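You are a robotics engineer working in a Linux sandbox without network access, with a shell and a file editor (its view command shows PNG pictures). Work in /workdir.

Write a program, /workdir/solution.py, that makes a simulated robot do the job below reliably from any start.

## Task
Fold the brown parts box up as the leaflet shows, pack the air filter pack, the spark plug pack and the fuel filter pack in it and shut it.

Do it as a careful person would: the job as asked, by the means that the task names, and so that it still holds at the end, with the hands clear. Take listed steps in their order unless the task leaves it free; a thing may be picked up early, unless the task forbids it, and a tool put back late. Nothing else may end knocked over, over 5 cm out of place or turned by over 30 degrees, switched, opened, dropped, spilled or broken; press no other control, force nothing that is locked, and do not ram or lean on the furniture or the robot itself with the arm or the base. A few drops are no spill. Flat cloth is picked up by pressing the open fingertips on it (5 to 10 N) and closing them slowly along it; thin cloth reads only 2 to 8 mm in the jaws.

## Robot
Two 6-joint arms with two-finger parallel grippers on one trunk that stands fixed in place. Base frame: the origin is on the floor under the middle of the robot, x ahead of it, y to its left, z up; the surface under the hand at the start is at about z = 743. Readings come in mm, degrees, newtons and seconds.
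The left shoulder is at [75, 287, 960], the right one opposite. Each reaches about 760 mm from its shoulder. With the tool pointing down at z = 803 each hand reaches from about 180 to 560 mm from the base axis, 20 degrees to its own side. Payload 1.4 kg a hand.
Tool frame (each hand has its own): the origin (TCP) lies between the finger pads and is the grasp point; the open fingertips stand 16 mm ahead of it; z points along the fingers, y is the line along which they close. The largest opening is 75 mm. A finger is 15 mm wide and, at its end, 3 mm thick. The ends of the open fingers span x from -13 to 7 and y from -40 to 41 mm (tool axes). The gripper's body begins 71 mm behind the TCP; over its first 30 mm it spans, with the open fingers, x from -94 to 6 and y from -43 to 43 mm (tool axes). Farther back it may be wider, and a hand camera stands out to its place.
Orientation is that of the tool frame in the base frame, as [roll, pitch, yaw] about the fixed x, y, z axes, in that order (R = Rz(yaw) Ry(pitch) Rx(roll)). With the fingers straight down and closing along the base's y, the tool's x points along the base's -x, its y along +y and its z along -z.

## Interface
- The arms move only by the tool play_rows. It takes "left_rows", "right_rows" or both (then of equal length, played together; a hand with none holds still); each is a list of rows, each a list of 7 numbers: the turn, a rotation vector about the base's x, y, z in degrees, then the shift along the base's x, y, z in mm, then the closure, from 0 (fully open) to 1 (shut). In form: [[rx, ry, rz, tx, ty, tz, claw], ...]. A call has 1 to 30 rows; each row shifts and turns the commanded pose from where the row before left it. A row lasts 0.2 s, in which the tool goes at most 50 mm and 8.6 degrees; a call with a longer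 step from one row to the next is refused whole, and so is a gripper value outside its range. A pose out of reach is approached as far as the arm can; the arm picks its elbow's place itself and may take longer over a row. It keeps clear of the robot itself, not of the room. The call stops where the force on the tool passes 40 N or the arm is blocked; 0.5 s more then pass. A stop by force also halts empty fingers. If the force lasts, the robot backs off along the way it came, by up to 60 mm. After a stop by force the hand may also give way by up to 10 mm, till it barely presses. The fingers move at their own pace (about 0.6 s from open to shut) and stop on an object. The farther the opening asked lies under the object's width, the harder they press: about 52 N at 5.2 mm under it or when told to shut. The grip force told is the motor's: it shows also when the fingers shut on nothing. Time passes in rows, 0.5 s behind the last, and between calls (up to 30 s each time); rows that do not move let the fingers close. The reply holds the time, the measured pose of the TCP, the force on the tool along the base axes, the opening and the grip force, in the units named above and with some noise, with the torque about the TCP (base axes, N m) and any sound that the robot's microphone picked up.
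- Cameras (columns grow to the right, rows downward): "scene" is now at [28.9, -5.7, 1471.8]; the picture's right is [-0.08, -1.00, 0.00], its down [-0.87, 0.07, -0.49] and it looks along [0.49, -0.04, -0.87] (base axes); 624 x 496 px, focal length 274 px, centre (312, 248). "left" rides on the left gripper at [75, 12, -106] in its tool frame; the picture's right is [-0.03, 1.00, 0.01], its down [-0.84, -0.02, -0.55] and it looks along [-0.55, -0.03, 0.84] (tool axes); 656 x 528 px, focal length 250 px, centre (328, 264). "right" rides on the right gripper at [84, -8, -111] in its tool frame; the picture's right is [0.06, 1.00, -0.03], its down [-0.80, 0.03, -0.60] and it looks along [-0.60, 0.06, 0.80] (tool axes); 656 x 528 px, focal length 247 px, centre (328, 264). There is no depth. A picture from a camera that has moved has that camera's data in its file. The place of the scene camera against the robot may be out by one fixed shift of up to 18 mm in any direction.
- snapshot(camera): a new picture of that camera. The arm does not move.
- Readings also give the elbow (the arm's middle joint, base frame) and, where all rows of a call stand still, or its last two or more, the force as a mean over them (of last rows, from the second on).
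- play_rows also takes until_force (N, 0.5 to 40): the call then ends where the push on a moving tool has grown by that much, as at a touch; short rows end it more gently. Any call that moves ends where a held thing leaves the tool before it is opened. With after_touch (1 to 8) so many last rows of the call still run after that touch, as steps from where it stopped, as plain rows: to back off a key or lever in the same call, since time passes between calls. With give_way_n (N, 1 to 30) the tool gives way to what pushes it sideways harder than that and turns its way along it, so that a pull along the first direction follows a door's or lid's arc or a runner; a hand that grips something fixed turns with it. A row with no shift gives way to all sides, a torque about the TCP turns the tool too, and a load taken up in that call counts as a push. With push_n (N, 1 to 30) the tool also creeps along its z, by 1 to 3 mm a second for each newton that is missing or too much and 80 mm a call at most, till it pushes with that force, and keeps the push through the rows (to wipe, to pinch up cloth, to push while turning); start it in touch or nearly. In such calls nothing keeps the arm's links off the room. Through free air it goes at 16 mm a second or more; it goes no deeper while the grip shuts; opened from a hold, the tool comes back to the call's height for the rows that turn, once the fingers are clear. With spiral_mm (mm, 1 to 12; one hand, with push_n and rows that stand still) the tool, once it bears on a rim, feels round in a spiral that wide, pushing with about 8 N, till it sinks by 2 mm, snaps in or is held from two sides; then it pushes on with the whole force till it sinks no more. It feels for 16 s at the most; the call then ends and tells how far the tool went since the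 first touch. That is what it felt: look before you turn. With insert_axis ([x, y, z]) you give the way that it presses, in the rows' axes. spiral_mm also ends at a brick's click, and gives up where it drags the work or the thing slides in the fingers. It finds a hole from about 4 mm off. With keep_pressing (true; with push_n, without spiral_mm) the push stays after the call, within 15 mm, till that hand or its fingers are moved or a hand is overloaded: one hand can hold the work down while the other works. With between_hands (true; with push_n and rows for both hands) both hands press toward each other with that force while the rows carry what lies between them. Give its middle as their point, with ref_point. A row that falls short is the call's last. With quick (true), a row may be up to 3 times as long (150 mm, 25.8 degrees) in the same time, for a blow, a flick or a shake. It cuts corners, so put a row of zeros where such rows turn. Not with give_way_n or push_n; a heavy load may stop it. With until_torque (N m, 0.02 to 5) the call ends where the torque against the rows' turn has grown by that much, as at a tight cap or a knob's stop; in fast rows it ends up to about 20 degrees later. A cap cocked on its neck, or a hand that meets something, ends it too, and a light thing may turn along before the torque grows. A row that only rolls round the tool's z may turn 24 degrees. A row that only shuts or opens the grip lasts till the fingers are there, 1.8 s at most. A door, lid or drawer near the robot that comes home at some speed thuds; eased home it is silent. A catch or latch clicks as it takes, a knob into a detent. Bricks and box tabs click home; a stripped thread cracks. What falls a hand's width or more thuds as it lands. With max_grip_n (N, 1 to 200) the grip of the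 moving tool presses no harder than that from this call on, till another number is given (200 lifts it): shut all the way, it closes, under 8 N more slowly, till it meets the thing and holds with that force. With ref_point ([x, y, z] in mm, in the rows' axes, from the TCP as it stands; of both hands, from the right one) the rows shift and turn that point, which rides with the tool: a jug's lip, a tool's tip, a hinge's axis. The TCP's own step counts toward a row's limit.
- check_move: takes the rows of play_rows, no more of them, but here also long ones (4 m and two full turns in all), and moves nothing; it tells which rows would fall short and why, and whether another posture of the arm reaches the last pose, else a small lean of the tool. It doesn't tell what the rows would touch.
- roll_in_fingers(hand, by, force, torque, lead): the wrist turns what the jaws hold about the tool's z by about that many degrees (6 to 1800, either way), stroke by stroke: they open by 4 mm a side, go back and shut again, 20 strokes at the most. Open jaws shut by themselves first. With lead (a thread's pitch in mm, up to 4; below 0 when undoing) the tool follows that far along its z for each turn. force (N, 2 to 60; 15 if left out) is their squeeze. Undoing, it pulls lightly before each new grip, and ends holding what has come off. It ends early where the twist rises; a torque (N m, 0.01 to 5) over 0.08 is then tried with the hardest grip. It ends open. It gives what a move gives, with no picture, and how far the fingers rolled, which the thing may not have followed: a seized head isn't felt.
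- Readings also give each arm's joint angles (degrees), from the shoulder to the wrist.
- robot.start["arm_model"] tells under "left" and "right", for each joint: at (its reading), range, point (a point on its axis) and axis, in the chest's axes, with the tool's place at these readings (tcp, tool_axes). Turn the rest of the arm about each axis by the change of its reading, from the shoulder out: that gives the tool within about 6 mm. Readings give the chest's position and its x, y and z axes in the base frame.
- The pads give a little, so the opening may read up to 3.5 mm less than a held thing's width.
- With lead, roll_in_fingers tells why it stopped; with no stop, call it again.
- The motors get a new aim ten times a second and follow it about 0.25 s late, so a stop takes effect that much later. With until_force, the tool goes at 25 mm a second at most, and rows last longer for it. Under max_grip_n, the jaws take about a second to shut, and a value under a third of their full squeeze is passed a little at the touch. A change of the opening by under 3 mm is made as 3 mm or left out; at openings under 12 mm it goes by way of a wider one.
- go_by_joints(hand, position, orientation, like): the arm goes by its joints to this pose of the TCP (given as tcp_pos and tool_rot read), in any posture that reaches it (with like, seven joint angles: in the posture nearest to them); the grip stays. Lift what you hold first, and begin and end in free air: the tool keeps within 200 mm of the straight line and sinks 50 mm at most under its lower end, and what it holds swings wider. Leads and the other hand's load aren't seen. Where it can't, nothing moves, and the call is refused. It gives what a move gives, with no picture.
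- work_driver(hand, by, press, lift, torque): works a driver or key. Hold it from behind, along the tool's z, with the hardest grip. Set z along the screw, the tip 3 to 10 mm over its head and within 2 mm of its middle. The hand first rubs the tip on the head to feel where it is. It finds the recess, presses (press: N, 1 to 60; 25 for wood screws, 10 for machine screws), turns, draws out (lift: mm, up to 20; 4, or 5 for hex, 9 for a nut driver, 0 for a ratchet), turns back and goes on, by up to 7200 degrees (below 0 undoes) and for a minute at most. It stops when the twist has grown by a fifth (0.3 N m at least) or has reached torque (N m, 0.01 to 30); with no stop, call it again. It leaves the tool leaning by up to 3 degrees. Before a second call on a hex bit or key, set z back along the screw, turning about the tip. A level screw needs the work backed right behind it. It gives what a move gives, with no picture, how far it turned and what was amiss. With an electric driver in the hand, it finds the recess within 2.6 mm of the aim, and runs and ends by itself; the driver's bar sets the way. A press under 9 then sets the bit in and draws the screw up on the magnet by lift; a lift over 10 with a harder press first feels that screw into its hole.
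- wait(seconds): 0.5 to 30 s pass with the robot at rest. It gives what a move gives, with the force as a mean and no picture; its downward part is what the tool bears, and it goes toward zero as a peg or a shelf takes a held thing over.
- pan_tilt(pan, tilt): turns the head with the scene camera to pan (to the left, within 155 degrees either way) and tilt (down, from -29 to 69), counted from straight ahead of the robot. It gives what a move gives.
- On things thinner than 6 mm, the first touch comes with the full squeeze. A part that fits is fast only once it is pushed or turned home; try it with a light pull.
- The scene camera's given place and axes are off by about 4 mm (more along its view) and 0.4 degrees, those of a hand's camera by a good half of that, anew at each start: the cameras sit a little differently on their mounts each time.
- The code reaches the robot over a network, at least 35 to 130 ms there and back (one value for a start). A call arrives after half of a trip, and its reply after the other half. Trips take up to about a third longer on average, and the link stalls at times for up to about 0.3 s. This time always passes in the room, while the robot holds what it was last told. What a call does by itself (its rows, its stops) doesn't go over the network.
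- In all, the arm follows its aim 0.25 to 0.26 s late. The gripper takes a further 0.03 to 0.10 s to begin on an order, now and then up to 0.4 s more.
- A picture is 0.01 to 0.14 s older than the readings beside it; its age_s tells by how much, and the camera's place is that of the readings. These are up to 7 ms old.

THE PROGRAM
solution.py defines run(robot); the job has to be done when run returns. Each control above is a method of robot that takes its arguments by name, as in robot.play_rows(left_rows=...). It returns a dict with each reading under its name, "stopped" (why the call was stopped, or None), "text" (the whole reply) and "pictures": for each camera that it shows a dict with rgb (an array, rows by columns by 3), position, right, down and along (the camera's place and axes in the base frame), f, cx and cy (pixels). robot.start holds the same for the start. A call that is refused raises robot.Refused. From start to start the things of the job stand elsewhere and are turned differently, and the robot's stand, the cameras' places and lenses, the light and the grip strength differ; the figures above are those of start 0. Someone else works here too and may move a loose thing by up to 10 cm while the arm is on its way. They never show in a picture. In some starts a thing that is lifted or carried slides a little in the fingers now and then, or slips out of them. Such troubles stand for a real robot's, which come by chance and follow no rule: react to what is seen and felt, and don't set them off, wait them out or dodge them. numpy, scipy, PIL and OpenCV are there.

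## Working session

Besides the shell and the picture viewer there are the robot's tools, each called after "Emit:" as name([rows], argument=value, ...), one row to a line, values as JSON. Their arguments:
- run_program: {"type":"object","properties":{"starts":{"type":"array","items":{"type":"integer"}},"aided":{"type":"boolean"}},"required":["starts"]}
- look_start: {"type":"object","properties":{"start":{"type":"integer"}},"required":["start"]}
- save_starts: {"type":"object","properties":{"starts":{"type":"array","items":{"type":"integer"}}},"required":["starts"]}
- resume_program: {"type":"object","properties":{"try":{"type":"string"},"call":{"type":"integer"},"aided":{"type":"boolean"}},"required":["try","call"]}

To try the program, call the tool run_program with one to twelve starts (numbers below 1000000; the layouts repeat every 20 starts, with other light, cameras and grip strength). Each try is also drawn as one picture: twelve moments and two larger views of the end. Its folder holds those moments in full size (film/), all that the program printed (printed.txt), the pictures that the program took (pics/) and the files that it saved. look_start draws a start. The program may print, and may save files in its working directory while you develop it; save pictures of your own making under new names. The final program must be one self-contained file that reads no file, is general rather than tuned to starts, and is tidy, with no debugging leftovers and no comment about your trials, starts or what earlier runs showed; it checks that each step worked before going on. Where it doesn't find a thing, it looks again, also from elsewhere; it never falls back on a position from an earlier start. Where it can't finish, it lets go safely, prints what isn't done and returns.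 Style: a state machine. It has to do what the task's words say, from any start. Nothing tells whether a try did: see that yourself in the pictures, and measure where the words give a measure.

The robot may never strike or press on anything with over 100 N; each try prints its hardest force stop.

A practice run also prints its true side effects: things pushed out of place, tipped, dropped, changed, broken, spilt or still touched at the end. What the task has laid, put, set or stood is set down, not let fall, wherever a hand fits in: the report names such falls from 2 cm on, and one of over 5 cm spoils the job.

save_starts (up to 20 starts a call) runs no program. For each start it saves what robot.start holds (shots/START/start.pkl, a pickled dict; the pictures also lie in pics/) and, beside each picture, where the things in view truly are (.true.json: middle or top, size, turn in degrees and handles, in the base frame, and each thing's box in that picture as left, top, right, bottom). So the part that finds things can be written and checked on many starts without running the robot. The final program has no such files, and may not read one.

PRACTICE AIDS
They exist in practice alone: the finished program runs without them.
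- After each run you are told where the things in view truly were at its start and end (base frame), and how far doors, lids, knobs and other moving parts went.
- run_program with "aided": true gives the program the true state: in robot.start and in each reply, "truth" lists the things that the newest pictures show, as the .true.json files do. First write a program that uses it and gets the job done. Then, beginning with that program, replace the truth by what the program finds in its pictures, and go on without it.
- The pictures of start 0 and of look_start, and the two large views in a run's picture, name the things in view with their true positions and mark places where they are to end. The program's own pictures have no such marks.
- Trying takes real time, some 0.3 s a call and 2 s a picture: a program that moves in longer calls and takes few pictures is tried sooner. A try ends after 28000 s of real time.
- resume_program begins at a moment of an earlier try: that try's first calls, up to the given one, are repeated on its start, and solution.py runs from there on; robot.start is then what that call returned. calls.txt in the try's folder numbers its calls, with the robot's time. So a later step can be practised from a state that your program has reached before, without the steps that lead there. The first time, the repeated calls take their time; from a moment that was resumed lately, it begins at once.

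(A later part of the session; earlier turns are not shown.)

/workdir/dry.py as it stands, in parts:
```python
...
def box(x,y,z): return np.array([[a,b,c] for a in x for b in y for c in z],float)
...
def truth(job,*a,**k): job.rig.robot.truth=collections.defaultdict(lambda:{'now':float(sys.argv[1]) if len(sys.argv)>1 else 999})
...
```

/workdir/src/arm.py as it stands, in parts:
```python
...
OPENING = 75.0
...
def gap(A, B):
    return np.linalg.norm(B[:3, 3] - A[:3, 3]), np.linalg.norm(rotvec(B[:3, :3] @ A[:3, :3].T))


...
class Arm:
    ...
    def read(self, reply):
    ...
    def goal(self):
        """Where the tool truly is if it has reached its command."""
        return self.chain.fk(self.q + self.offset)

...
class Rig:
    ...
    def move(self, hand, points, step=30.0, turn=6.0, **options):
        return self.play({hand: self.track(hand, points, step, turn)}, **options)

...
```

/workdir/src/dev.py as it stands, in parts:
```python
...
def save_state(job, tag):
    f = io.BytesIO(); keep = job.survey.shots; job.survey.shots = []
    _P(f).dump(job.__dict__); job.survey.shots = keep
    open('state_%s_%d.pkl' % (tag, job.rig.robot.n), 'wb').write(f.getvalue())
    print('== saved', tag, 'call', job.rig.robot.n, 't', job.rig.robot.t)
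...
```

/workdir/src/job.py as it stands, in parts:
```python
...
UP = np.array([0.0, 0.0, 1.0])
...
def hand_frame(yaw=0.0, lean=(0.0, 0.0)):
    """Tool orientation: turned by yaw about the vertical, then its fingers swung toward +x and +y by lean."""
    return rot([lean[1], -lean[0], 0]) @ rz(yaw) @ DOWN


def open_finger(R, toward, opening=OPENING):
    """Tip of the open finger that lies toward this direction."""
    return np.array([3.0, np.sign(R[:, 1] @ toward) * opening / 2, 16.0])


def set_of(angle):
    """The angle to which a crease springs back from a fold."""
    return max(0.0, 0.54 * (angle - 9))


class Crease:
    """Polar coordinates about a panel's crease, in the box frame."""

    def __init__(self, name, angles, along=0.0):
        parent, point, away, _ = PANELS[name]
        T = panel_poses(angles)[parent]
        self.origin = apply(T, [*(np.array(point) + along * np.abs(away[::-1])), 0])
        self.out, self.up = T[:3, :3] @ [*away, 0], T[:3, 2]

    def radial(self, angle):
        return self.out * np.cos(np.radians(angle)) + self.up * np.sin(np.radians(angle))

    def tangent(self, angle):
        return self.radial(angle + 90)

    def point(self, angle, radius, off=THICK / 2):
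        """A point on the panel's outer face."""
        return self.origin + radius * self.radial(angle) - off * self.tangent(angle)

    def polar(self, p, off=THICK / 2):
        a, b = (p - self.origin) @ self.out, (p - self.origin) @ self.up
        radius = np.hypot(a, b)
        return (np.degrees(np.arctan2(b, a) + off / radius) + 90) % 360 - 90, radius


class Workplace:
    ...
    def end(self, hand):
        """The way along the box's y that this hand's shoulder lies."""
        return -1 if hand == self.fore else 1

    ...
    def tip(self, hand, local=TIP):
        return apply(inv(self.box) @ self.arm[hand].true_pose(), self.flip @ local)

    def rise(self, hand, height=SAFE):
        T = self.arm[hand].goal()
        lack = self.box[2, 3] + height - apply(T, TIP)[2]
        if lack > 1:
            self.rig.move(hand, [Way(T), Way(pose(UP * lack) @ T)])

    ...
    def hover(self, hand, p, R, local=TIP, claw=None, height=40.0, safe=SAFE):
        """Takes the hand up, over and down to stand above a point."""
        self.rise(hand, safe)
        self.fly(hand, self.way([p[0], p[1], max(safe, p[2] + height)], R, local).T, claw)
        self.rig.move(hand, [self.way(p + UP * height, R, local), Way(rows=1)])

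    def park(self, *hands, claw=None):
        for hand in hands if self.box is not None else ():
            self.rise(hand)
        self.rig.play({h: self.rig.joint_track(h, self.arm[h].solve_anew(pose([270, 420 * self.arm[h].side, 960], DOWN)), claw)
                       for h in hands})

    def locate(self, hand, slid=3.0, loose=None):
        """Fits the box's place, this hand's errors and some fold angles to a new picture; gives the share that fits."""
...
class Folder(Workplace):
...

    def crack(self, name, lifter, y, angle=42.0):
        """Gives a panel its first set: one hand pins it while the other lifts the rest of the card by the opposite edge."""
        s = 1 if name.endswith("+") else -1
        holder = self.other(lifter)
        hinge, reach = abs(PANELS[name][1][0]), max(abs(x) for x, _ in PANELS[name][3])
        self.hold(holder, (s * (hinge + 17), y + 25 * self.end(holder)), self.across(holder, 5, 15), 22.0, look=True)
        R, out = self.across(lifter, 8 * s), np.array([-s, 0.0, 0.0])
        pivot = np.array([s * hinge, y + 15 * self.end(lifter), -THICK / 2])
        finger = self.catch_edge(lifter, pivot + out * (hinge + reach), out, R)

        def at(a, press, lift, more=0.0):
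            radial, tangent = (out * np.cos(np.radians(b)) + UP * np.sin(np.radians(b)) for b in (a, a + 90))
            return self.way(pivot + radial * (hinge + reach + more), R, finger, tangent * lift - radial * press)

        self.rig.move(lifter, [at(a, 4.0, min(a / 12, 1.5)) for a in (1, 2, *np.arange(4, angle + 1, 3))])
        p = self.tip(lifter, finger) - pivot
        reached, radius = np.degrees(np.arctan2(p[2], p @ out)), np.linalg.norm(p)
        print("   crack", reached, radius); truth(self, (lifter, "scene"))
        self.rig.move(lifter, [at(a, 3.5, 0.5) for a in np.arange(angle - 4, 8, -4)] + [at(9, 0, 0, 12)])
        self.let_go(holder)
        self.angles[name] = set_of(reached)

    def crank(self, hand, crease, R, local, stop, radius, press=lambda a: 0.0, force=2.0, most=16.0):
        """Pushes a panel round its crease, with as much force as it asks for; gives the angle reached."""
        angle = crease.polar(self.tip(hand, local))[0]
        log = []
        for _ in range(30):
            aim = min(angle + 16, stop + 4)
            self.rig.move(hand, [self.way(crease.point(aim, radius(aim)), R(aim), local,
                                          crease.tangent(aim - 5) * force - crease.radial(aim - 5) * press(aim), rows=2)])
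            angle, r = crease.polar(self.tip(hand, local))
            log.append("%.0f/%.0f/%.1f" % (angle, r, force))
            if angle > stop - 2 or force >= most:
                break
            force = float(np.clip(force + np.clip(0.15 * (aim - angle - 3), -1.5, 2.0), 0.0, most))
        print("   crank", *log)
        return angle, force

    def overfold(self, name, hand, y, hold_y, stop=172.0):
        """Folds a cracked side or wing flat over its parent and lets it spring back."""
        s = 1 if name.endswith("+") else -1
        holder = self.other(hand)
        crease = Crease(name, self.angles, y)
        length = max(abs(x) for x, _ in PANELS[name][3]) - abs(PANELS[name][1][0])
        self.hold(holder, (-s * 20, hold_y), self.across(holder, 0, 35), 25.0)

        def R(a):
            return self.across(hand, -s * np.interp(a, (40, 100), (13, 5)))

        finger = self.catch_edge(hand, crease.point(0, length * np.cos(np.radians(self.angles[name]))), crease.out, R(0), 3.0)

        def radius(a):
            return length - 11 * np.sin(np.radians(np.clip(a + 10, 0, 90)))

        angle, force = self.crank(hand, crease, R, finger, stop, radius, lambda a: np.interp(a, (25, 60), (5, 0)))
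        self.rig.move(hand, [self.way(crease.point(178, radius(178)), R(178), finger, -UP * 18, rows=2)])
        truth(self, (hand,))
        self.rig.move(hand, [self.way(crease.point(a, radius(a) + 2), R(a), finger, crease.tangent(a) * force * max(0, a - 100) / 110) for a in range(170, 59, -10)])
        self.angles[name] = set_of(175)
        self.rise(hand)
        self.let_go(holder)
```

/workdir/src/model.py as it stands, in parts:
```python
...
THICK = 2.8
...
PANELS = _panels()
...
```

```bash
cd /workdir && cat src/arm.py src/kin.py src/model.py src/dev.py src/exp.py dry.py build.py
```

```text
# ---- Arms ----

HANDS = ("left", "right")
TIP = np.array([4.0, 0.0, 16.0])     # end of the shut fingers, tool frame
OPENING = 75.0


class Trouble(Exception):
    """A step cannot be carried out."""


def between(A, B, t):
    return pose(A[:3, 3] + (B[:3, 3] - A[:3, 3]) * t, rot(rotvec(B[:3, :3] @ A[:3, :3].T) * t) @ A[:3, :3])


def gap(A, B):
    return np.linalg.norm(B[:3, 3] - A[:3, 3]), np.linalg.norm(rotvec(B[:3, :3] @ A[:3, :3].T))


def tool_at(point, R, local=TIP):
    """Tool pose with orientation R that puts a point of the tool at the given place."""
    return pose(np.asarray(point, float) - R @ local, R)


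class Way:
    """A way point: true tool pose, closure, and the force that the fingertips are to exert there."""

    def __init__(self, T=None, claw=None, push=None, at=TIP, step=None, rows=1):
        self.T, self.claw, self.push, self.at, self.step, self.rows = T, claw, push, at, step, rows


class Arm:
    """One arm: its readings, its commanded pose and the calibration that links them to the truth."""

    def __init__(self, name, start):
        self.name = name
        self.side = 1 if name == "left" else -1
        chest = pose(start["chest position"], np.array(start["chest axes"]).T)
        self.chain = Chain(start["arm_model"][name], chest)
        self.base_offset = np.zeros(6)   # true joint angles less their readings, over all postures
        self.offset = np.zeros(6)        # and in the present one
        self.mount = np.zeros(6)         # the camera's shift and turn on its bracket
        self.claw = 0.0
        self.swing = 0.0                 # way the first joint last turned, for its play
        self.q_read = None
        self.read(start)
        self.sync()

    def read(self, reply):
        n = self.name
        q = np.array(reply[n + "_joint angles"], float)[JOINTS]
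        if self.q_read is not None:
            self.swing = float(np.clip(self.swing + (q[0] - self.q_read[0]) / PLAY, -1, 1))
        self.q_read = q
        R = Rot.from_euler("xyz", reply[n + "_tool_rot"], degrees=True).as_matrix()
        self.as_read = pose(reply[n + "_tcp_pos"], R)
        self.force = np.array(reply.get(n + "_mean force", reply[n + "_contact_force"]), float)
        self.width = float(reply[n + "_grip_width"])

    def sync(self):
        self.aim, self.q, self.push = self.as_read.copy(), self.q_read.copy(), np.zeros(6)

    def wind_up(self, q, push):
        """How far to command the soft joints past q so that the fingertips push with this force."""
        if not np.any(push):
            return np.zeros(6)
        T, points, axes = self.chain.frames(q)
        torque = (np.cross(axes, T[:3, 3] - points) @ push[:3] + axes @ push[3:]) / 1000
        return np.degrees(torque / STIFFNESS)

    def state(self):
        _, points, axes = self.chain.frames(self.q_read)
        return points, axes, self.as_read.copy(), self.swing

    def true_pose(self, state=None, offset=None):
        points, axes, T, swing = state or self.state()
        dq = (self.offset if offset is None else offset) - np.array([PLAY * swing, 0, 0, 0, 0, 0])
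        for j in range(5, -1, -1):
            T = turn_about(points[j], axes[j], dq[j]) @ T
        return T

    def goal(self):
        """Where the tool truly is if it has reached its command."""
        return self.chain.fk(self.q + self.offset)

    def solve(self, T, q=None):
        """Commanded joint angles for a true pose, or None if out of reach."""
        q, miss = self.chain.ik(T, (self.q if q is None else q) + self.offset)
        q = q - self.offset
        return q if miss < 0.5 and self.chain.margin(q) > 0.5 and q[2] > 8 else None

    def solve_anew(self, T):
        """The same, from the usual elbow-up posture."""
        shoulder = self.chain.point[0]
        wrist = apply(T, [-44, 0, -190]) - shoulder
        heading = np.degrees(np.arctan2(wrist[1], wrist[0]))
        turn = heading * np.sign(self.chain.axis[0][2])
        for roll in (0, 80, -80):
            q = self.solve(T, np.array([turn, 45, 85, 50, 90, roll], float))
            if q is not None:
                return q
        return None


PLAY = 0.14
STIFFNESS = np.array([80.0, 75.0, 80.0, 13.0, 10.0, 10.0])


class Rig:
    """The robot, moved in calibrated coordinates."""

    def __init__(self, robot):
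        self.robot = robot
        self.arm = {h: Arm(h, robot.start) for h in HANDS}
        self.sounds = []
        self.stopped = None

    def take(self, reply):
        for arm in self.arm.values():
            arm.read(reply)
        self.stopped = reply["stopped"]
        self.sounds += [line for line in reply["text"].splitlines() if line.startswith(("sound", "heard"))]
        return reply

    def play(self, tracks, **options):
        """Plays lists of (joint angles, closure, push), one entry a row. False if the call was stopped."""
        rows = {h: [] for h in tracks}
        for k in range(max(len(t) for t in tracks.values())):
            ends = {}
            for h, track in tracks.items():
                arm = self.arm[h]
                arm.q, arm.claw, arm.push = track[min(k, len(track) - 1)]
                ends[h] = arm.chain.fk(arm.q + arm.wind_up(arm.q, arm.push))
            gaps = np.max([gap(self.arm[h].aim, T) for h, T in ends.items()], 0)
            pieces = int(max(gaps[0] / 48, gaps[1] / 8.3)) + 1
            for h, T in ends.items():
                arm = self.arm[h]
                step = np.r_[rotvec(T[:3, :3] @ arm.aim[:3, :3].T), T[:3, 3] - arm.aim[:3, 3]] / pieces
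                rows[h] += [[*step.tolist(), float(arm.claw)]] * pieces
                arm.aim = T
        for first in range(0, max(map(len, rows.values())), 30):
            self.take(self.robot.play_rows(**{h + "_rows": r[first:first + 30] for h, r in rows.items()}, **options))
            if self.stopped:
                for h in tracks:
                    self.arm[h].sync()
                return False
        return True

    def track(self, hand, points, step=30.0, turn=6.0):
        """Rows through way points, in straight pieces."""
        arm = self.arm[hand]
        T, q, c, F = arm.goal(), arm.q, arm.claw, arm.push
        out = []
        for w in points:
            goal = T if w.T is None else w.T
            c1 = c if w.claw is None else w.claw
            F1 = np.zeros(6) if w.push is None else np.r_[w.push, np.cross(goal[:3, :3] @ w.at, w.push)]
            shift, angle = gap(T, goal)
            n = max(int(max(shift / (w.step or step), angle / turn, np.linalg.norm((F1 - F)[:3]) / 5) - 1e-6) + 1, w.rows)
            for k in range(1, n + 1):
                q = arm.solve(between(T, goal, k / n), q)
                if q is None:
                    raise Trouble(f"the {hand} hand cannot reach {np.round(goal[:3, 3])}")
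                out.append((q, c + (c1 - c) * k / n, F + (F1 - F) * k / n))
            T, c, F = goal, c1, F1
        return out

    def move(self, hand, points, step=30.0, turn=6.0, **options):
        return self.play({hand: self.track(hand, points, step, turn)}, **options)

    def joint_track(self, hand, q_goal, claw=None, q_from=None):
        arm = self.arm[hand]
        q0 = arm.q if q_from is None else q_from
        n = 1
        while True:
            qs = [q0 + (q_goal - q0) * k / n for k in range(n + 1)]
            Ts = [arm.chain.fk(q) for q in qs]
            worst = max(max(d / 40, a / 7.5) for d, a in map(gap, Ts, Ts[1:]))
            if worst <= 1:
                return [(q, arm.claw if claw is None else claw, np.zeros(6)) for q in qs[1:]]
            n = max(n + 1, int(n * worst))

    def grip(self, hand, claw, **options):
        return self.play({hand: [(self.arm[hand].q, claw, self.arm[hand].push)] * 2}, **options)

    def rest(self, seconds=0.5):
        self.take(self.robot.wait(seconds=seconds))

    def look(self, camera):
        picture = self.robot.snapshot(camera=camera)["pictures"][camera]
        return View(picture, self.arm.get(camera))
import numpy as np
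import cv2
from scipy.spatial.transform import Rotation as Rot

DOWN = np.diag([-1.0, 1.0, -1.0])
JOINTS = [0, 1, 3, 4, 5, 6]


def rot(vec_deg):
    return cv2.Rodrigues(np.radians(np.asarray(vec_deg, float)))[0]


def rotvec(R):
    return Rot.from_matrix(R).as_rotvec(degrees=True)


def rx(a):
    return rot([a, 0, 0])


def ry(a):
    return rot([0, a, 0])


def rz(a):
    return rot([0, 0, a])


def pose(p=(0, 0, 0), R=None):
    T = np.eye(4)
    T[:3, 3] = p
    if R is not None:
        T[:3, :3] = R
    return T


def inv(T):
    return pose(-T[:3, :3].T @ T[:3, 3], T[:3, :3].T)


def apply(T, P):
    return np.asarray(P, float) @ T[:3, :3].T + T[:3, 3]


def unit(v):
    v = np.asarray(v, float)
    return v / np.linalg.norm(v)


def turn_about(point, axis, deg):
    R = rot(np.asarray(axis, float) * deg)
    return pose(point - R @ point, R)


class Chain:
    """Kinematics of one arm, in the base frame."""

    def __init__(self, model, chest):
        self.at = np.array(model["at"], float)[JOINTS]
        self.range = np.array(model["range"], float)[JOINTS]
        self.point = apply(chest, np.array(model["point"], float)[JOINTS])
        self.axis = np.array([unit(chest[:3, :3] @ np.array(model["axis"][j])) for j in JOINTS])
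        u, _, vt = np.linalg.svd(np.array(model["tool_axes"], float).T)
        self.home = chest @ pose(model["tcp"], u @ vt)

    def frames(self, q):
        """Tool pose, and each joint's point and axis."""
        T = np.eye(4)
        points, axes = np.zeros((6, 3)), np.zeros((6, 3))
        for j in range(6):
            points[j], axes[j] = apply(T, self.point[j]), T[:3, :3] @ self.axis[j]
            T = T @ turn_about(self.point[j], self.axis[j], q[j] - self.at[j])
        return T @ self.home, points, axes

    def fk(self, q):
        return self.frames(q)[0]

    def jacobian(self, q):
        T, points, axes = self.frames(q)
        return T, np.vstack([np.cross(axes, T[:3, 3] - points).T * np.pi / 180, axes.T])

    def ik(self, goal, q, rounds=40):
        """Joint angles nearest to q for the goal, and what is missed (mm)."""
        q = np.array(q, float)
        weight = np.array([1, 1, 1, 3, 3, 3.0])
        for _ in range(rounds):
            T, J = self.jacobian(q)
            e = np.r_[goal[:3, 3] - T[:3, 3], rotvec(goal[:3, :3] @ T[:3, :3].T)] * weight
            if np.linalg.norm(e) < 0.03:
                break
            J = J * weight[:, None]
            dq = np.linalg.solve(J.T @ J + 0.02 * np.eye(6), J.T @ e)
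            q = q + dq * min(1.0, 25.0 / max(np.abs(dq).max(), 1e-9))
        return q, float(np.linalg.norm(e))

    def margin(self, q):
        return float(np.minimum(q - self.range[:, 0], self.range[:, 1] - q).min())


# ---- The box as a chain of flat panels (mm; x across, y toward the lid, z up, origin mid-floor) ----

THICK = 2.8


def _mirror(points, sx, sy):
    return [(x * sx, y * sy) for x, y in points]


def _both_sides(half):
    return half + _mirror(half, -1, 1)[::-1]


def _panels():
    """name: (parent, point on the crease, outward direction, outline in the flat blank)."""
    table = {"floor": (None, (0, 0), (0, 0), _both_sides([(96.5, -81.5), (96.5, 81.5)]))}
    table["front"] = ("floor", (0, -81.5), (0, -1), _both_sides([(97.8, -81.5), (97.8, -134.5)]))
    table["rim"] = ("front", (0, -134.5), (0, -1), _both_sides([(93, -134.5), (93, -141.5)]))
    table["inner"] = ("rim", (0, -141.5), (0, -1), _both_sides([(93, -141.5), (91, -193.5)]))
    table["back"] = ("floor", (0, 81.5), (0, 1), _both_sides([(97.8, 81.5), (97.8, 135)]))
    table["lid"] = ("back", (0, 135), (0, 1), _both_sides([(92, 135), (92, 288.5)]))
    table["flap"] = ("lid", (0, 288.5), (0, 1), _both_sides([(88, 288.5), (77, 333.5)]))
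    ear = [(99.5, 78.5), (99.5, 138), (137, 138), (147.5, 119), (147.5, 78.5)]
    wing = [(91.5, 282), (137.5, 264), (137.5, 190), (128, 170), (115, 152), (105, 143), (91.5, 139)]
    for s, tag in ((1, "+"), (-1, "-")):
        side = [(96.5, -78.5), (149.5, -78.5), (149.5, 78.5), (96.5, 78.5)]
        table["side" + tag] = ("floor", (96.5 * s, 0), (s, 0), _mirror(side, s, 1))
        table["fear" + tag] = ("side" + tag, (0, -78.5), (0, -1), _mirror(ear, s, -1))
        table["bear" + tag] = ("side" + tag, (0, 78.5), (0, 1), _mirror(ear, s, 1))
        table["wing" + tag] = ("lid", (91.5 * s, 0), (s, 0), _mirror(wing, s, 1))
    return table


PANELS = _panels()
NAMES = list(PANELS)


def panel_poses(angles):
    """Each panel's map from flat-blank to box coordinates, for these fold angles."""
    out = {}
    for name, (parent, point, away, _) in PANELS.items():
        if parent is None:
            out[name] = np.eye(4)
        else:
            axis = np.array([away[1], -away[0], 0.0])
            out[name] = out[parent] @ turn_about(np.array([*point, 0.0]), axis, angles.get(name, 0.0))
    return out


def stacked_poses(angles):
    return np.array(list(panel_poses(angles).values()))


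import pickle, base64, zlib, io, traceback
np.set_printoptions(suppress=True, linewidth=200, precision=1)
class Proxy:
    def __init__(s, robot, n=0):
        s._r = robot; s.n = n; s.start = robot.start; s.Refused = robot.Refused; s.truth = {}; s.t = 0
        s._note(robot.start)
    def _note(s, r):
        for t in r.get('truth', []) or []:
            s.truth[t['name'].replace('brown parts box ', '')] = t
        s.t = r.get('t', s.t)
        known = ('t:', 'left', 'right', 'chest', 'head', 'taken')
        for line in r.get('text', '').splitlines():
            if not line.startswith(known): print('   #', s.n, line[:200])
    def __getattr__(s, k):
        f = getattr(s._r, k)
        def g(**kw):
            r = f(**kw); s.n += 1; s._note(r); return r
        return g
class _P(pickle.Pickler):
    def persistent_id(s, o):
        if isinstance(o, Proxy): return 'robot'
        if isinstance(o, type) and o.__name__ in globals() and globals()[o.__name__] is o and o.__module__ == Proxy.__module__: return 'c:' + o.__name__
class _U(pickle.Unpickler):
    def persistent_load(s, i): return s.robot if i == 'robot' else globals()[i[2:]]
def save_state(job, tag):
    f = io.BytesIO(); keep = job.survey.shots; job.survey.shots = []
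    _P(f).dump(job.__dict__); job.survey.shots = keep
    open('state_%s_%d.pkl' % (tag, job.rig.robot.n), 'wb').write(f.getvalue())
    print('== saved', tag, 'call', job.rig.robot.n, 't', job.rig.robot.t)
def load_state(cls, robot):
    u = _U(io.BytesIO(zlib.decompress(base64.b64decode(RESUME[1])))); u.robot = Proxy(robot, RESUME[0])
    job = cls(u.robot) if 'arm_model' in robot.start else cls.__new__(cls); job.__dict__.update(u.load())
    return job
SHORT = {'left side': 'side-', 'right side': 'side+', 'left front ear': 'fear-', 'right front ear': 'fear+', 'left back ear': 'bear-', 'right back ear': 'bear+', 'front wall': 'front', 'wall top': 'rim', 'inner wall': 'inner', 'back wall': 'back', 'lid': 'lid', 'lid flap': 'flap', 'left lid wing': 'wing-', 'right lid wing': 'wing+'}
def truth(job, cams=('scene',), tag=''):
    r = job.rig.robot; r.truth.clear()
    for c in cams: job.rig.look(c)
    b = r.truth.get('brown parts box', {})
    print('T' + tag, 'n%d' % r.n, *['%.0f' % v for v in (*b['centre'], b['yaw'], b['tilt'])] if b else '', ' '.join('%s=%.0f' % (SHORT[k], t['now']) for k, t in r.truth.items() if k in SHORT and abs(t['now']) > .9))
def quiet(f):
    def g(robot):
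        try: f(robot)
        except Exception: traceback.print_exc(file=__import__('sys').stdout)
        print(' ' * 3000)
    return g
def run(robot):
    if RESUME: job=load_state(Folder,robot)
    else:
        job=Folder(Proxy(robot))
        if 'DRY' in globals(): job.park(*HANDS); job.set_box([324,-103,735,2]); job.survey=Survey(job.arm,[324,-103,735,2],0)
        else: job.find()
        job.slide(flat_pose([370,-60,job.box[2,3],0]),{'right':((0,-50),job.across('right',5,15)),'left':((0,220),job.across('left',5,15))})
        job.park(*HANDS,claw=0)
        if 'DRY' not in globals(): job.find()
        job.calibrate(); truth(job); save_state(job,'cal')
    job.crack('side+',job.aft,0); truth(job); save_state(job,'c1')
    job.crack('side-',job.fore,0); truth(job); save_state(job,'c2')
    job.park(job.aft)
    job.overfold('side+',job.fore,-55,45); truth(job,('right',)); save_state(job,'o1')
    job.park(job.fore,job.aft)
    job.overfold('side-',job.aft,55,-45); truth(job,('left',)); save_state(job,'o2')
# dry run of solution.py: kinematics only (arms follow exactly) + clearance report; truth angles are all argv[1]
import pickle,sys,collections,inspect,numpy as np
from scipy.spatial import ConvexHull
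g={'__name__':'sol'}; exec(compile(open('solution.py').read(),'solution.py','exec'),g)
st=pickle.load(open('shots/7/start.pkl','rb'))
ap=g['apply']
def box(x,y,z): return np.array([[a,b,c] for a in x for b in y for c in z],float)
def pts(V):
    h=ConvexHull(V); E={tuple(sorted((s[i],s[(i+1)%3]))) for s in h.simplices for i in range(3)}
    return np.vstack([np.linspace(V[a],V[b],int(np.linalg.norm(V[a]-V[b])/10)+2) for a,b in E]),h.equations
_c={}
def hand(w):
    w=round(w/5)*5
    if w not in _c:
        F=g['FINGER']
        _c[w]={'finger':None,'f1':pts((F+[0,w/2,0])),'f2':pts((F+[0,w/2,0])*[1,-1,1]),'body':pts(box((-94,8),(-50,50),(-68,-105))),
               'wrist':pts(box((-76,-12),(-32,32),(-105,-240))),'cam':pts(box((55,110),(-32,32),(-92,-140))),'brk':pts(box((-12,80),(-20,20),(-120,-150)))}
        del _c[w]['finger']
    return _c[w]
def parts(a,q,c):
    T,P,_=a.chain.frames(q+a.offset)
    out={k:(ap(T,p),e,g['inv'](T)) for k,(p,e) in hand(75*(1-c)).items()}
    caps={'fore':np.linspace(P[2],P[3],14),'w2':np.linspace(P[3],P[4],4)}
    return out,caps
def dist(P,part): return (ap(part[2],P)@part[1][:,:3].T+part[1][:,3]).max(1).min()
PL=pts(box((-100,150),(-400,400),(870,919)))+(np.eye(4),)
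worst={}; Z0=[735]
def note(k,d,where):
    if d<8 and d<worst.get((where,k),99): worst[(where,k)]=d
def check(s,cur,where,z0):
    A={h:parts(s.arm[h],*cur[h]) for h in cur}
    for h,o in (('left','right'),('right','left')):
        for k,p in A[h][0].items():
            note((h,k,'plate'),dist(p[0],PL),where)
            if k[0]!='f': note((h,k,'table'),p[0][:,2].min()-z0,where)
            for k2,p2 in A[o][0].items():
                if np.linalg.norm(p[0].mean(0)-p2[0].mean(0))<190: note((h,k,o,k2),dist(p[0],p2),where)
            for k2,c in A[o][1].items(): note((h,k,o,k2),dist(c,p)-36,where)
        for k,c in A[h][1].items(): note((h,k,'plate'),dist(c,PL)-36,where)
    for k,c in A['left'][1].items():
        for k2,c2 in A['right'][1].items(): note((k,k2),np.linalg.norm(c[:,None]-c2,axis=2).min()-72,where)
class R:
    start=st; Refused=Exception
    def __getattr__(s,k): return lambda **kw: {'text':''}
src=open('solution.py').read().split('\n'); first=next(i for i,l in enumerate(src) if l.startswith('# ---- The job'))
def play(s,tracks,**o):
    fr=[f for f in inspect.stack(0)[1:] if f.filename=='solution.py' and f.lineno>first]
    where='<'.join('%s:%d'%(f.function,f.lineno) for f in fr[:3] if f.function!='g')
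    n=max(map(len,tracks.values()))
    for k in range(n):
        cur={h:(a.q,a.claw) for h,a in s.arm.items()}
        for h,t in tracks.items(): cur[h]=t[min(k,len(t)-1)][:2]
        if k%2==0 or k==n-1: check(s,cur,where,Z0[0])
    for h,t in tracks.items():
        a=s.arm[h]; a.q,a.claw,a.push=t[-1]; a.q_read=a.q.copy(); a.as_read=a.chain.fk(a.q); a.aim=a.as_read.copy(); a.width=75*(1-a.claw)
        for q,c,F in t:
            m=a.chain.margin(q+a.wind_up(q,F))
            if m<2: note((h,'joint margin'),m,where)
    return True
g['Rig'].play=play; g['Rig'].rest=lambda s,t=0:None; g['Rig'].look=lambda s,c:None
def truth(job,*a,**k): job.rig.robot.truth=collections.defaultdict(lambda:{'now':float(sys.argv[1]) if len(sys.argv)>1 else 999})
g['truth']=truth; g['save_state']=lambda *a:None; g['print']=lambda *a,**k:None; g['DRY']=True
g['open']=lambda *a:open('/dev/null','wb')
g['run'](R())
by=collections.defaultdict(list)
for (w,k),d in worst.items(): by[w].append((d,k))
for w,l in by.items(): print(w,*['%s %.0f;'%(' '.join(k),d) for d,k in sorted(l)[:2]])
print('dry done')
import sys,glob,base64,zlib,os
# usage: build.py mod1,mod2,.. [run tag]   (dev build, optional resume state)
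mods=['kin','model','arm','view']+sys.argv[1].split(',')
src=''.join(open(f'/workdir/src/{m}.py').read() for m in mods)
res='None'
if len(sys.argv)>2:
    f=glob.glob(f'/workdir/runs/{sys.argv[2]}*/state_{sys.argv[3]}_*.pkl')[0]; n=int(f[:-4].split('_')[-1])
    res=repr((n,base64.b64encode(zlib.compress(open(f,'rb').read())).decode())); print('resume',os.path.basename(os.path.dirname(f)),n)
open('/workdir/solution.py','w').write(src+'\nRESUME='+res+'\nrun=quiet(run)\n')
```

```bash
cd /workdir && cat src/view.py; ls runs; ls start0/pics
```

```text
# ---- Pictures ----

class View:
    """A picture with its camera; a hand camera's place follows the arm's calibration."""

    def __init__(self, picture, arm=None):
        self.rgb = np.asarray(picture["rgb"])
        self.log = np.log(self.rgb.astype(np.float32) + 6)
        self.f = float(picture["f"])
        self.centre = np.array([picture["cx"], picture["cy"]], float) - 0.5
        u, _, vt = np.linalg.svd(np.array([picture["right"], picture["down"], picture["along"]], float).T)
        self.given = pose(picture["position"], u @ vt)
        self.arm = arm
        self.name = arm.name if arm else "scene"
        self.fix = np.zeros(6)           # the scene camera's error
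        self.gripper = np.zeros(self.rgb.shape[:2], np.uint8)
        if arm:
            self.state = arm.state()
            self.width = arm.width
            self.bracket = inv(arm.as_read) @ self.given
            for part in gripper_parts(self.width):
                fill(self.gripper, self, apply(self.from_tool(arm.mount), part))
            self.gripper = cv2.dilate(self.gripper, np.ones((9, 9), np.uint8))

    def from_tool(self, mount):
        return inv(self.bracket @ small_pose(mount))

    def camera(self, offset=None, mount=None):
        if self.arm is None:
            return self.given @ small_pose(self.fix if mount is None else mount)
        return self.arm.true_pose(self.state, offset) @ inv(self.from_tool(self.arm.mount if mount is None else mount))

    def pixels(self, Q):
        return Q[..., :2] / np.maximum(Q[..., 2:], 1.0) * self.f + self.centre

    def project(self, P):
        return self.pixels(apply(inv(self.camera()), P))

    def on_plane(self, uv, z):
        C = self.camera()
        uv = np.asarray(uv, float)
        d = np.concatenate([(uv - self.centre) / self.f, np.ones(uv.shape[:-1] + (1,))], -1) @ C[:3, :3].T
        return C[:3, 3] + d * (z - C[2, 3]) / d[..., 2:]


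def small_pose(m):
    return pose(m[:3], rot(m[3:]))


def sample(image, uv, outside=np.nan):
    """Bilinear samples of a float image at pixel places of any shape."""
    flat = np.clip(uv.reshape(-1, 2), -9, 9999).astype(np.float32)
    pad = (-len(flat)) % 512
    grid = np.vstack([flat, np.zeros((pad, 2), np.float32)]).reshape(-1, 512, 2)
    out = cv2.remap(image, grid, None, cv2.INTER_LINEAR, borderMode=cv2.BORDER_CONSTANT, borderValue=(outside,) * 4)
    return out.reshape((-1,) + image.shape[2:])[:len(flat)].reshape(uv.shape[:-1] + image.shape[2:])


def in_polygon(polygon, P):
    """Which of the points P[..., 2] lie in the polygon."""
    inside = np.zeros(P.shape[:-1], bool)
    for (x0, y0), (x1, y1) in zip(polygon, polygon[1:] + polygon[:1]):
        if y0 != y1:
            inside ^= ((y0 > P[..., 1]) != (y1 > P[..., 1])) & (P[..., 0] < x0 + (x1 - x0) * (P[..., 1] - y0) / (y1 - y0))
    return inside


def edge_samples(step=5.0):
    """Points along all panels' edges in the flat blank, with outward normals and panel numbers."""
    points, normals, owners = [], [], []
    for k, (_, _, _, polygon) in enumerate(PANELS.values()):
        corners = np.array(polygon, float)
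        sense = np.sign(cv2.contourArea(corners.astype(np.float32), True))
        for a, b in zip(corners, np.roll(corners, -1, 0)):
            length = np.linalg.norm(b - a)
            d = (b - a) / length
            for t in np.arange(4, length - 3, step):
                points.append([*(a + d * t), 0])
                normals.append([d[1] * sense, -d[0] * sense, 0])
                owners.append(k)
    return np.array(points), np.array(normals), np.array(owners)


EDGE, EDGE_NORMAL, EDGE_OWNER = edge_samples()
_free = ~np.any([in_polygon(p[3], (EDGE + EDGE_NORMAL * 6)[:, :2]) for p in PANELS.values()], 0)
OUTLINE, OUTWARD = EDGE[_free], EDGE_NORMAL[_free]
BENCH_OVER_CARD = np.array([0.15, 0.4, 0.45], np.float32)     # the bench is lighter than the card, most so in blue


def flat_pose(b):
    return pose(b[:3], rz(b[3]))


def find_blank(view, z):
    """Searches a picture for the flat blank: [x, y, z, yaw] and the share of its outline that shows."""
    cell = 3.0
    xs, ys = np.arange(-100, 1000, cell), np.arange(-750, 750, cell)
    grid = np.stack([*np.meshgrid(xs, ys, indexing="ij"), np.full((len(xs), len(ys)), z)], -1)
    top = sample(cv2.GaussianBlur(view.log, (0, 0), 0.7), view.project(grid))
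    light = cv2.GaussianBlur(top @ BENCH_OVER_CARD, (0, 0), 1.0)
    gx, gy = np.gradient(light)
    warm = cv2.erode((top[..., 0] - top[..., 2] > 0.12).astype(np.uint8), np.ones((5, 5), np.uint8))
    size = np.maximum(np.hypot(gx, gy), 0.03)
    gx, gy = np.nan_to_num(gx / size * warm), np.nan_to_num(gy / size * warm)
    best = (0, None)
    P, N = OUTLINE[::2], OUTWARD[::2]
    i0, i1, j0, j1 = 100, 250, 130, 370
    for yaw in np.arange(-180, 180, 2.0):
        shifts = np.round(P @ rz(yaw).T / cell).astype(int)
        score = np.zeros((i1 - i0, j1 - j0), np.float32)
        for (di, dj, _), n in zip(shifts, N @ rz(yaw).T):
            a = max(0, -(i0 + di))
            window = (slice(i0 + di + a, i1 + di), slice(j0 + dj, j1 + dj))
            part = np.maximum(gx[window] * n[0] + gy[window] * n[1], 0) ** 2
            score[a:a + len(part)] += part
        i, j = np.unravel_index(score.argmax(), score.shape)
        if score[i, j] > best[0]:
            best = (score[i, j], np.array([xs[i0 + i], ys[j0 + j], z, yaw]))
    return best[1], best[0] / len(P)


def place(poses, owner, P):
    """Flat-blank points carried by their panels."""
    return np.einsum("nij,nj->ni", poses[owner, :3, :3], P) + poses[owner, :3, 3]


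def fill(mask, view, corners):
    """Paints a convex body, given by its corners in camera coordinates."""
    near, far = corners[corners[:, 2] < 15], corners[corners[:, 2] >= 15]
    if len(far):
        cuts = [a + (b - a) * (15 - a[2]) / (b[2] - a[2]) for a in near for b in far]
        uv = view.pixels(np.vstack([far, *cuts]))
        cv2.fillConvexPoly(mask, cv2.convexHull(np.round(np.clip(uv, -3e4, 3e4) * 4).astype(np.int32)), 1, shift=2)


def card_mask(view, poses):
    """Where the panels, posed in camera coordinates, cover the picture."""
    mask = np.zeros(view.rgb.shape[:2], np.uint8)
    for T, (_, _, _, polygon) in zip(poses, PANELS.values()):
        fill(mask, view, apply(T, [(x, y, z) for x, y in polygon for z in (-THICK / 2, THICK / 2)]))
    return mask


def silhouette(view, poses):
    """The edge points that stand against the background: panel numbers, blank points, pixels and normals."""
    Q = place(poses, EDGE_OWNER, EDGE)
    uv = view.pixels(Q)
    along = view.pixels(place(poses, EDGE_OWNER, EDGE + np.cross(EDGE_NORMAL, [0, 0, 1]))) - uv
    stretch = np.linalg.norm(along, axis=1)
    n = along[:, ::-1] * [1, -1] / np.maximum(stretch, 1e-9)[:, None]
    n *= np.sign(((view.pixels(place(poses, EDGE_OWNER, EDGE + EDGE_NORMAL)) - uv) * n).sum(1, keepdims=True))
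    P = EDGE.copy()
    P[:, 2] = THICK / 2 * np.sign(((view.pixels(place(poses, EDGE_OWNER, EDGE + [0, 0, 1])) - uv) * n).sum(1))
    uv = view.pixels(place(poses, EDGE_OWNER, P))
    covered = (card_mask(view, poses) | view.gripper).astype(np.float32)
    ok = (Q[:, 2] > 40) & (stretch > 0.1) & (sample(view.gripper.astype(np.float32), uv, 1.0) == 0)
    for d in (2.5, 6.0):
        ok &= sample(covered, uv + n * d, 1.0) < 0.3
    return EDGE_OWNER[ok], P[ok], uv[ok], n[ok]


def match_edges(view, poses, reach):
    """Finds the card's silhouette near its expected place; gives the matches and the number looked for."""
    owner, P, uv, n = silhouette(view, poses)
    if len(P) == 0:
        return (owner, P, uv, n), 0
    along = n[:, ::-1] * [1, -1]
    s = np.arange(-reach - 2, reach + 2.01, 0.5)
    line = uv[:, None] + n[:, None] * s[None, :, None]
    image = cv2.GaussianBlur(view.log, (0, 0), 0.6 if reach < 8 else 1.2)
    colour = sum(sample(image, line + k * along[:, None]) for k in (-1.5, 0, 1.5)) / 3
    light = colour @ BENCH_OVER_CARD
    warm = colour[..., 0] - colour[..., 2]
    step = np.nan_to_num(light[:, 4:] - light[:, :-4]) * (warm[:, :-4] > 0.25)
    i = np.clip(np.argmax(step * (1 - 0.3 * np.abs(s[2:-2]) / reach), 1), 1, step.shape[1] - 2)
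    k = np.arange(len(i))
    a, b, c = step[k, i - 1], step[k, i], step[k, i + 1]
    shift = s[2:-2][i] + 0.5 * np.clip(0.5 * (a - c) / np.minimum(a - 2 * b + c, -1e-6), -1, 1)
    ok = (b > 0.07) & (a > 0) & (c > 0)
    return (owner[ok], P[ok], (uv + n * shift[:, None])[ok], n[ok]), len(P)


def misses(view, poses, matches):
    owner, P, uv, n = matches
    return ((view.pixels(place(poses, owner, P)) - uv) * n).sum(1)


FINGER = np.array([[7, 0, 17], [7, 4, 17], [-2, 0, 17], [-2, 4, 17], [8, 0, -72], [8, 26, -72], [-60, 0, -72], [-60, 26, -72]], float)


def gripper_parts(width):
    """Corner points of the convex pieces of a hand, in its tool frame."""
    body = np.array([[x, y, z] for x in (-94, 8) for y in (-50, 50) for z in (-68, -101)], float)
    wrist = np.array([[x, y, z] for x in (-76, -12) for y in (-32, 32) for z in (-101, -215)], float)
    return [(FINGER + [0, width / 2, 0]) * [1, s, 1] for s in (-1, 1)] + [body, wrist]


def find_fingertips(view):
    """Tool points and pixels of those fingertips that stand out against their background."""
    T = view.from_tool(view.arm.mount)
    red = view.rgb[..., 0].astype(np.float32)
    out = []
    for s in (-1, 1) if view.width > 20 else (0,):
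        point = np.array([5.1, s * (view.width / 2 + 1.8), 16.0])
        u, v = view.pixels(apply(T, point)).astype(int)
        window = red[v - 16:v + 22, u - 16:u + 17]
        light, dark = np.median(window[:5]), np.percentile(window[-6:], 12)
        if light < 1.6 * dark or window[:5].min() < 0.7 * light:
            continue
        fine = cv2.resize(window, None, fx=4, fy=4, interpolation=cv2.INTER_CUBIC) < (light + dark) / 2
        labels = cv2.connectedComponents(fine.astype(np.uint8))[1]
        rows, cols = np.nonzero(labels == np.bincount(labels[-8:][labels[-8:] > 0]).argmax())
        top = rows.min()
        if top > 20:
            out.append((point, np.array([(cols[rows < top + 8].mean() + 0.5) / 4 + u - 16.5, top / 4 + v - 16.5])))
    return out


def gauss_newton(residuals, x, prior, sigma, scale, rounds=4):
    """Robust fit with a Gaussian prior; gives the parameters and the residuals."""
    x = x.copy()
    for k in range(rounds):
        e = residuals(x)
        if k % 2 == 0:
            J = np.array([(residuals(x + d) - e) / 0.02 for d in np.eye(len(x)) * 0.02]).T
        w = 1 / (1 + (e / scale) ** 2) / 1.8 ** 2
        H = J.T @ (J * w[:, None]) + np.diag(1 / sigma ** 2)
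        x -= np.linalg.solve(H, J.T @ (w * e) + (x - prior) / sigma ** 2)
    return x, residuals(x)


OFFSET_SIGMA = np.array([0.7, 0.7, 0.9, 2.5, 2.5, 2.5])       # joint offsets of a start
WANDER_SIGMA = np.array([0.1, 0.1, 0.1, 0.25, 0.25, 0.25])    # and their change with posture
MOUNT_SIGMA = np.array([1.8, 1.8, 2.5, 0.25, 0.25, 0.25])
SCENE_SIGMA = np.array([8, 8, 9, 0.4, 0.4, 0.4])
FLAT = stacked_poses({})


def wrist_turn(view, B):
    """Wrist offsets that bring an uncalibrated hand camera near enough for matching the flat blank."""
    light = cv2.GaussianBlur(view.log @ BENCH_OVER_CARD, (0, 0), 2.5)
    gv, gu = np.gradient(light)
    warm = cv2.erode((view.log[..., 0] - view.log[..., 2] > 0.1).astype(np.uint8), np.ones((9, 9), np.uint8))
    slope = (np.dstack([gu, gv]) * (warm / np.maximum(np.hypot(gu, gv), 0.015))[..., None]).astype(np.float32)
    P, N = apply(B, OUTLINE[::2]), OUTWARD[::2] @ B[:3, :3].T

    def score(offset):
        T = inv(view.camera(offset))
        uv = view.pixels(apply(T, P))
        n = view.pixels(apply(T, P + N)) - uv
        n /= np.maximum(np.linalg.norm(n, axis=1, keepdims=True), 1e-9)
        return (np.maximum((sample(slope, uv, 0.0) * n).sum(1), 0) ** 3).sum()

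    steps = np.arange(-7, 7.1, 1.0)
    turns = np.stack(np.meshgrid(steps, steps, steps[::2]), -1).reshape(-1, 3)
    return max((view.arm.offset + np.r_[0, 0, 0, turn] for turn in turns), key=score)


def lock_on(view, T, reaches):
    """Matches the flat blank to one picture, with its pose T before the camera left free."""
    x = np.zeros(6)
    sigma = np.array([15, 15, 15, 4, 4, 4.0])
    for reach in reaches:
        view.matches, sought = match_edges(view, small_pose(x) @ T @ FLAT, reach)
        x, e = gauss_newton(lambda x: misses(view, small_pose(x) @ T @ FLAT, view.matches), x, 0, sigma, max(0.6, reach / 5))
    return (np.abs(e) < 1.2).sum() / max(sought, 40)


class Survey:
    """Fits the flat blank's place and all cameras' errors to pictures taken of it."""

    def __init__(self, arms, place, scene):
        self.arms, self.place, self.scene = arms, np.array(place, float), scene
        self.shots = []

    def add(self, view):
        """Takes the picture in if the blank's outline is found in it."""
        view.fix = self.scene
        B = flat_pose(self.place)
        first = view.arm and not any(v.name == view.name for v in self.shots)
        share = lock_on(view, inv(view.camera(wrist_turn(view, B) if first else None)) @ B, (20, 14, 8, 4, 3) if view.arm else (5, 3, 3))
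        if share > 0.5:
            view.tips = find_fingertips(view) if view.arm else []
            view.wander = np.zeros(6)
            self.shots.append(view)
            self.fit()
        return share

    def fit(self):
        arms = list(self.arms.values())
        x = np.r_[np.ravel([[a.base_offset, a.mount] for a in arms]), self.scene, self.place, np.ravel([v.wander for v in self.shots])]
        prior = np.zeros(len(x))
        prior[30:34] = self.place
        sigma = np.r_[np.tile(np.r_[OFFSET_SIGMA, MOUNT_SIGMA], 2), SCENE_SIGMA, 30, 30, 15, 8, np.tile(WANDER_SIGMA, len(self.shots))]
        memo = {}

        def errors(x, i, view):
            k = 12 * HANDS.index(view.name) if view.arm else 18
            offset, mount = x[k:k + 6] + x[34 + 6 * i:40 + 6 * i], x[k + 6:k + 12]
            key = (i, np.r_[offset, mount, x[30:34]].tobytes())
            if key not in memo:
                tips = [view.pixels(apply(view.from_tool(mount), p)) - at for p, at in view.tips] * 12
                memo[key] = np.concatenate([misses(view, inv(view.camera(offset, mount)) @ flat_pose(x[30:34]) @ FLAT, view.matches), *tips])
            return memo[key]

        for scale in (6.0, 2.0, 0.6):
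            x, _ = gauss_newton(lambda x: np.concatenate([errors(x, i, v) for i, v in enumerate(self.shots)]), x, prior, sigma, scale, 2)
        for k, a in enumerate(arms):
            a.base_offset, a.mount = x[12 * k:12 * k + 6], x[12 * k + 6:12 * k + 12]
            a.offset = a.base_offset.copy()
        self.scene, self.place = x[24:30], x[30:34]
        for i, view in enumerate(self.shots):
            view.wander = x[34 + 6 * i:40 + 6 * i]
002_start1
003_start14
004_start7
005_start7
006_start7
007_start7
008_start7
009_start7
010_start7
011_start7
012_start7
013_start7
014_start7
015_start7
016_start7
017_start7
018_start7
019_start1
020_start1
021_start1
000_left.json
000_left.png
000_right.json
000_right.png
000_scene.json
000_scene.png
```

View /workdir/start0/pics/000_scene.png

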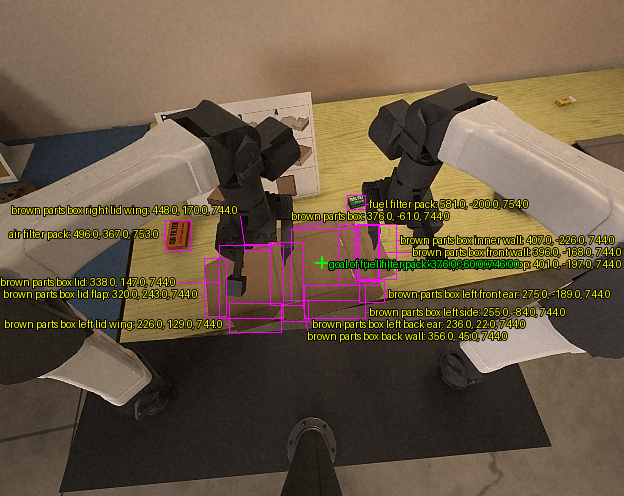

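```bash
cd /workdir && python3 - <<'E'
s=open('src/job.py').read()
a=s.index('    def crack('); b=s.index('    def crank(')
new='''    def pry(self, name, hand, along, tilt=30.0, press=24.0, squeeze=12.0):
        """Gives a flat panel its first set: one finger pins its parent while the other lifts its edge."""
        crease, arm = Crease(name, self.angles, along), self.arm[hand]
        length = panel_length(name)
        yaw = -90 * self.end(hand) if abs(crease.out[0]) > 0.5 else 0

        def R(a):
            return hand_frame(yaw, crease.out[:2] * a)

        def pin(a, width, down, lift, **more):
            finger = open_finger(R(0), -crease.out, width)
            way = self.way(spot, R(a), finger, -UP * down, **more)
            way.also = (self.flip @ open_finger(R(0), crease.out, width), self.box[:3, :3] @ crease.tangent(a) * lift)
            return way

        spot = crease.origin + crease.out * (length + 6 - OPENING) + UP * THICK / 2
        self.hover(hand, spot, R(-2.5), open_finger(R(0), -crease.out), claw=0.0)
        self.locate(hand)
        self.rig.move(hand, [self.way(spot + UP * 8, R(-2.5), open_finger(R(0), -crease.out)), pin(-2.5, OPENING, 0, 0, rows=3),
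                             pin(-2.5, OPENING, press, -4)])
        print("   down", self.tip(hand, open_finger(R(0), -crease.out)) - spot, self.tip(hand, open_finger(R(0), crease.out)) - crease.point(0, length))
        self.rig.move(hand, [pin(-2.5, OPENING - 6, press, -2, claw=1.0, rows=1), pin(-2.5, OPENING - 6, press, -2, rows=6)], max_grip_n=squeeze)
        width = arm.width
        print("   width", width)
        for stage in np.array_split(np.arange(0, tilt + 1, 2.0), 3):
            self.rig.move(hand, [pin(a, width - max(a, 0) ** 2 / 180, press, min(a / 2, 5.0)) for a in stage])
            print("   ", arm.width, crease.polar(self.tip(hand, open_finger(R(0), crease.out, arm.width))), self.tip(hand, open_finger(R(0), -crease.out, arm.width)) - spot); truth(self, (hand,))
        reached = crease.polar(self.tip(hand, open_finger(R(0), crease.out, arm.width)))[0]
        width = arm.width
        self.rig.move(hand, [pin(a, width, press, 2.0) for a in np.arange(tilt - 4, 8, -4)])
        self.rig.move(hand, [pin(8, OPENING, press / 2, 0, claw=0.0, rows=3), pin(8, OPENING, 0, 0)], max_grip_n=200)
        self.angles[name] = set_of(reached)
        self.rise(hand)

'''
s=s[:a]+new+s[b:]
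s=s.replace('''class Crease:''','''def panel_length(name):
    """How far a panel reaches from its crease."""
    _, point, away, outline = PANELS[name]
    return float(((np.array(outline) - point) @ away).max())


class Crease:''')
s=s.replace("length = max(abs(x) for x, _ in PANELS[name][3]) - abs(PANELS[name][1][0])","length = panel_length(name)")
open('src/job.py','w').write(s)
s=open('src/arm.py').read()
s=s.replace("self.T, self.claw, self.push, self.at, self.step, self.rows = T, claw, push, at, step, rows\n","self.T, self.claw, self.push, self.at, self.step, self.rows = T, claw, push, at, step, rows\n        self.also = None                 # a second point and its force\n")
s=s.replace("""            shift, angle = gap(T, goal)
            n = max(int(max(shift""","""            if w.also:
                F1 = F1 + np.r_[w.also[1], np.cross(goal[:3, :3] @ w.also[0], w.also[1])]
            shift, angle = gap(T, goal)
            n = max(int(max(shift""")
open('src/arm.py','w').write(s)
s=open('src/exp.py').read()
s=s.replace("job.crack('side+',job.aft,0); truth(job); save_state(job,'c1')","job.pry('side+',job.fore,-30); truth(job); save_state(job,'c1'); job.park(job.fore)")
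s=s.replace("job.crack('side-',job.fore,0)","job.pry('side-',job.aft,30)")
open('src/exp.py','w').write(s)
E
python3 build.py job,dev,exp; python3 dry.py
```

```text
Traceback (most recent call last):
  File "solution.py", line 994, in g
    try: f(robot)
         ~^^^^^^^
  File "solution.py", line 1011, in run
    job.overfold('side+',job.fore,-55,45); truth(job,('right',)); save_state(job,'o1')
    ~~~~~~~~~~~~^^^^^^^^^^^^^^^^^^^^^^^^^
  File "solution.py", line 939, in overfold
    finger = self.catch_edge(hand, crease.point(0, length * np.cos(np.radians(self.angles[name]))), crease.out, R(0), 3.0)
  File "solution.py", line 870, in catch_edge
    self.hover(hand, edge + out * 9, R, finger, claw=0.0)
    ~~~~~~~~~~^^^^^^^^^^^^^^^^^^^^^^^^^^^^^^^^^^^^^^^^^^^
  File "solution.py", line 769, in hover
    self.fly(hand, self.way([p[0], p[1], max(safe, p[2] + height)], R, local).T, claw)
    ~~~~~~~~^^^^^^^^^^^^^^^^^^^^^^^^^^^^^^^^^^^^^^^^^^^^^^^^^^^^^^^^^^^^^^^^^^^^^^^^^^
  File "solution.py", line 763, in fly
    raise Trouble(f"the {hand} hand cannot reach {np.round(T[:3, 3])}")
sol.Trouble: the right hand cannot reach [ 438. -112.  879.]
fly:764<hover:769<pry:894 right joint margin 1;
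dry done
```

```bash
cd /workdir && sed -i 's/return self.across(hand, -s \* np.interp(a, (40, 100), (13, 5)))/return self.across(hand, -s * np.interp(a, (40, 100), (10, 5)), 18)/' src/job.py && sed -i 's/flat_pose(\[370,-60,/flat_pose([370,-85,/' src/exp.py && python3 build.py job,dev,exp; python3 dry.py
```

```text
Traceback (most recent call last):
  File "solution.py", line 994, in g
    try: f(robot)
         ~^^^^^^^
  File "solution.py", line 1009, in run
    job.pry('side-',job.aft,30); truth(job); save_state(job,'c2')
    ~~~~~~~^^^^^^^^^^^^^^^^^^^^
  File "solution.py", line 903, in pry
    self.rig.move(hand, [pin(a, width - max(a, 0) ** 2 / 180, press, min(a / 2, 5.0)) for a in stage])
    ~~~~~~~~~~~~~^^^^^^^^^^^^^^^^^^^^^^^^^^^^^^^^^^^^^^^^^^^^^^^^^^^^^^^^^^^^^^^^^^^^^^^^^^^^^^^^^^^^^
  File "solution.py", line 324, in move
    return self.play({hand: self.track(hand, points, step, turn)}, **options)
                            ~~~~~~~~~~^^^^^^^^^^^^^^^^^^^^^^^^^^
  File "solution.py", line 318, in track
    raise Trouble(f"the {hand} hand cannot reach {np.round(goal[:3, 3])}")
sol.Trouble: the left hand cannot reach [299. -58. 750.]
dry done
```

```bash
cd /workdir && sed -i "s/; job.park(job.fore)$//; s/job.pry('side-',job.aft,30)/job.pry('side-',job.fore,-20)/" src/exp.py && python3 build.py job,dev,exp; python3 dry.py
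```

```text
fly:764<hover:769<hold:829 left wrist right w2 -22; right body left body -17;
hover:770<hold:829<overfold:934 left body right body -16; right body left body -14;
hold:832<overfold:934<run:1011 right f2 left w2 1; right f2 left body 1;
fly:764<hover:769<catch_edge:870 right body left w2 -11; right f2 left w2 3;
catch_edge:873<overfold:939<run:1011 right body left body 4; left body right body 4;
crank:918<overfold:944<run:1011 left body right body 4; right body left body 6;
overfold:945<run:1011 left body right body 4; right body left body 6;
overfold:947<run:1011 left body right body 3; right body left body 3;
catch_edge:873<overfold:939<run:1013 left body right body 4; right body left body 4;
crank:918<overfold:944<run:1013 right body left body 4; left body right body 6;
overfold:945<run:1013 right body left body 4; left body right body 6;
overfold:947<run:1013 right body left body 3; left body right body 3;
dry done
```

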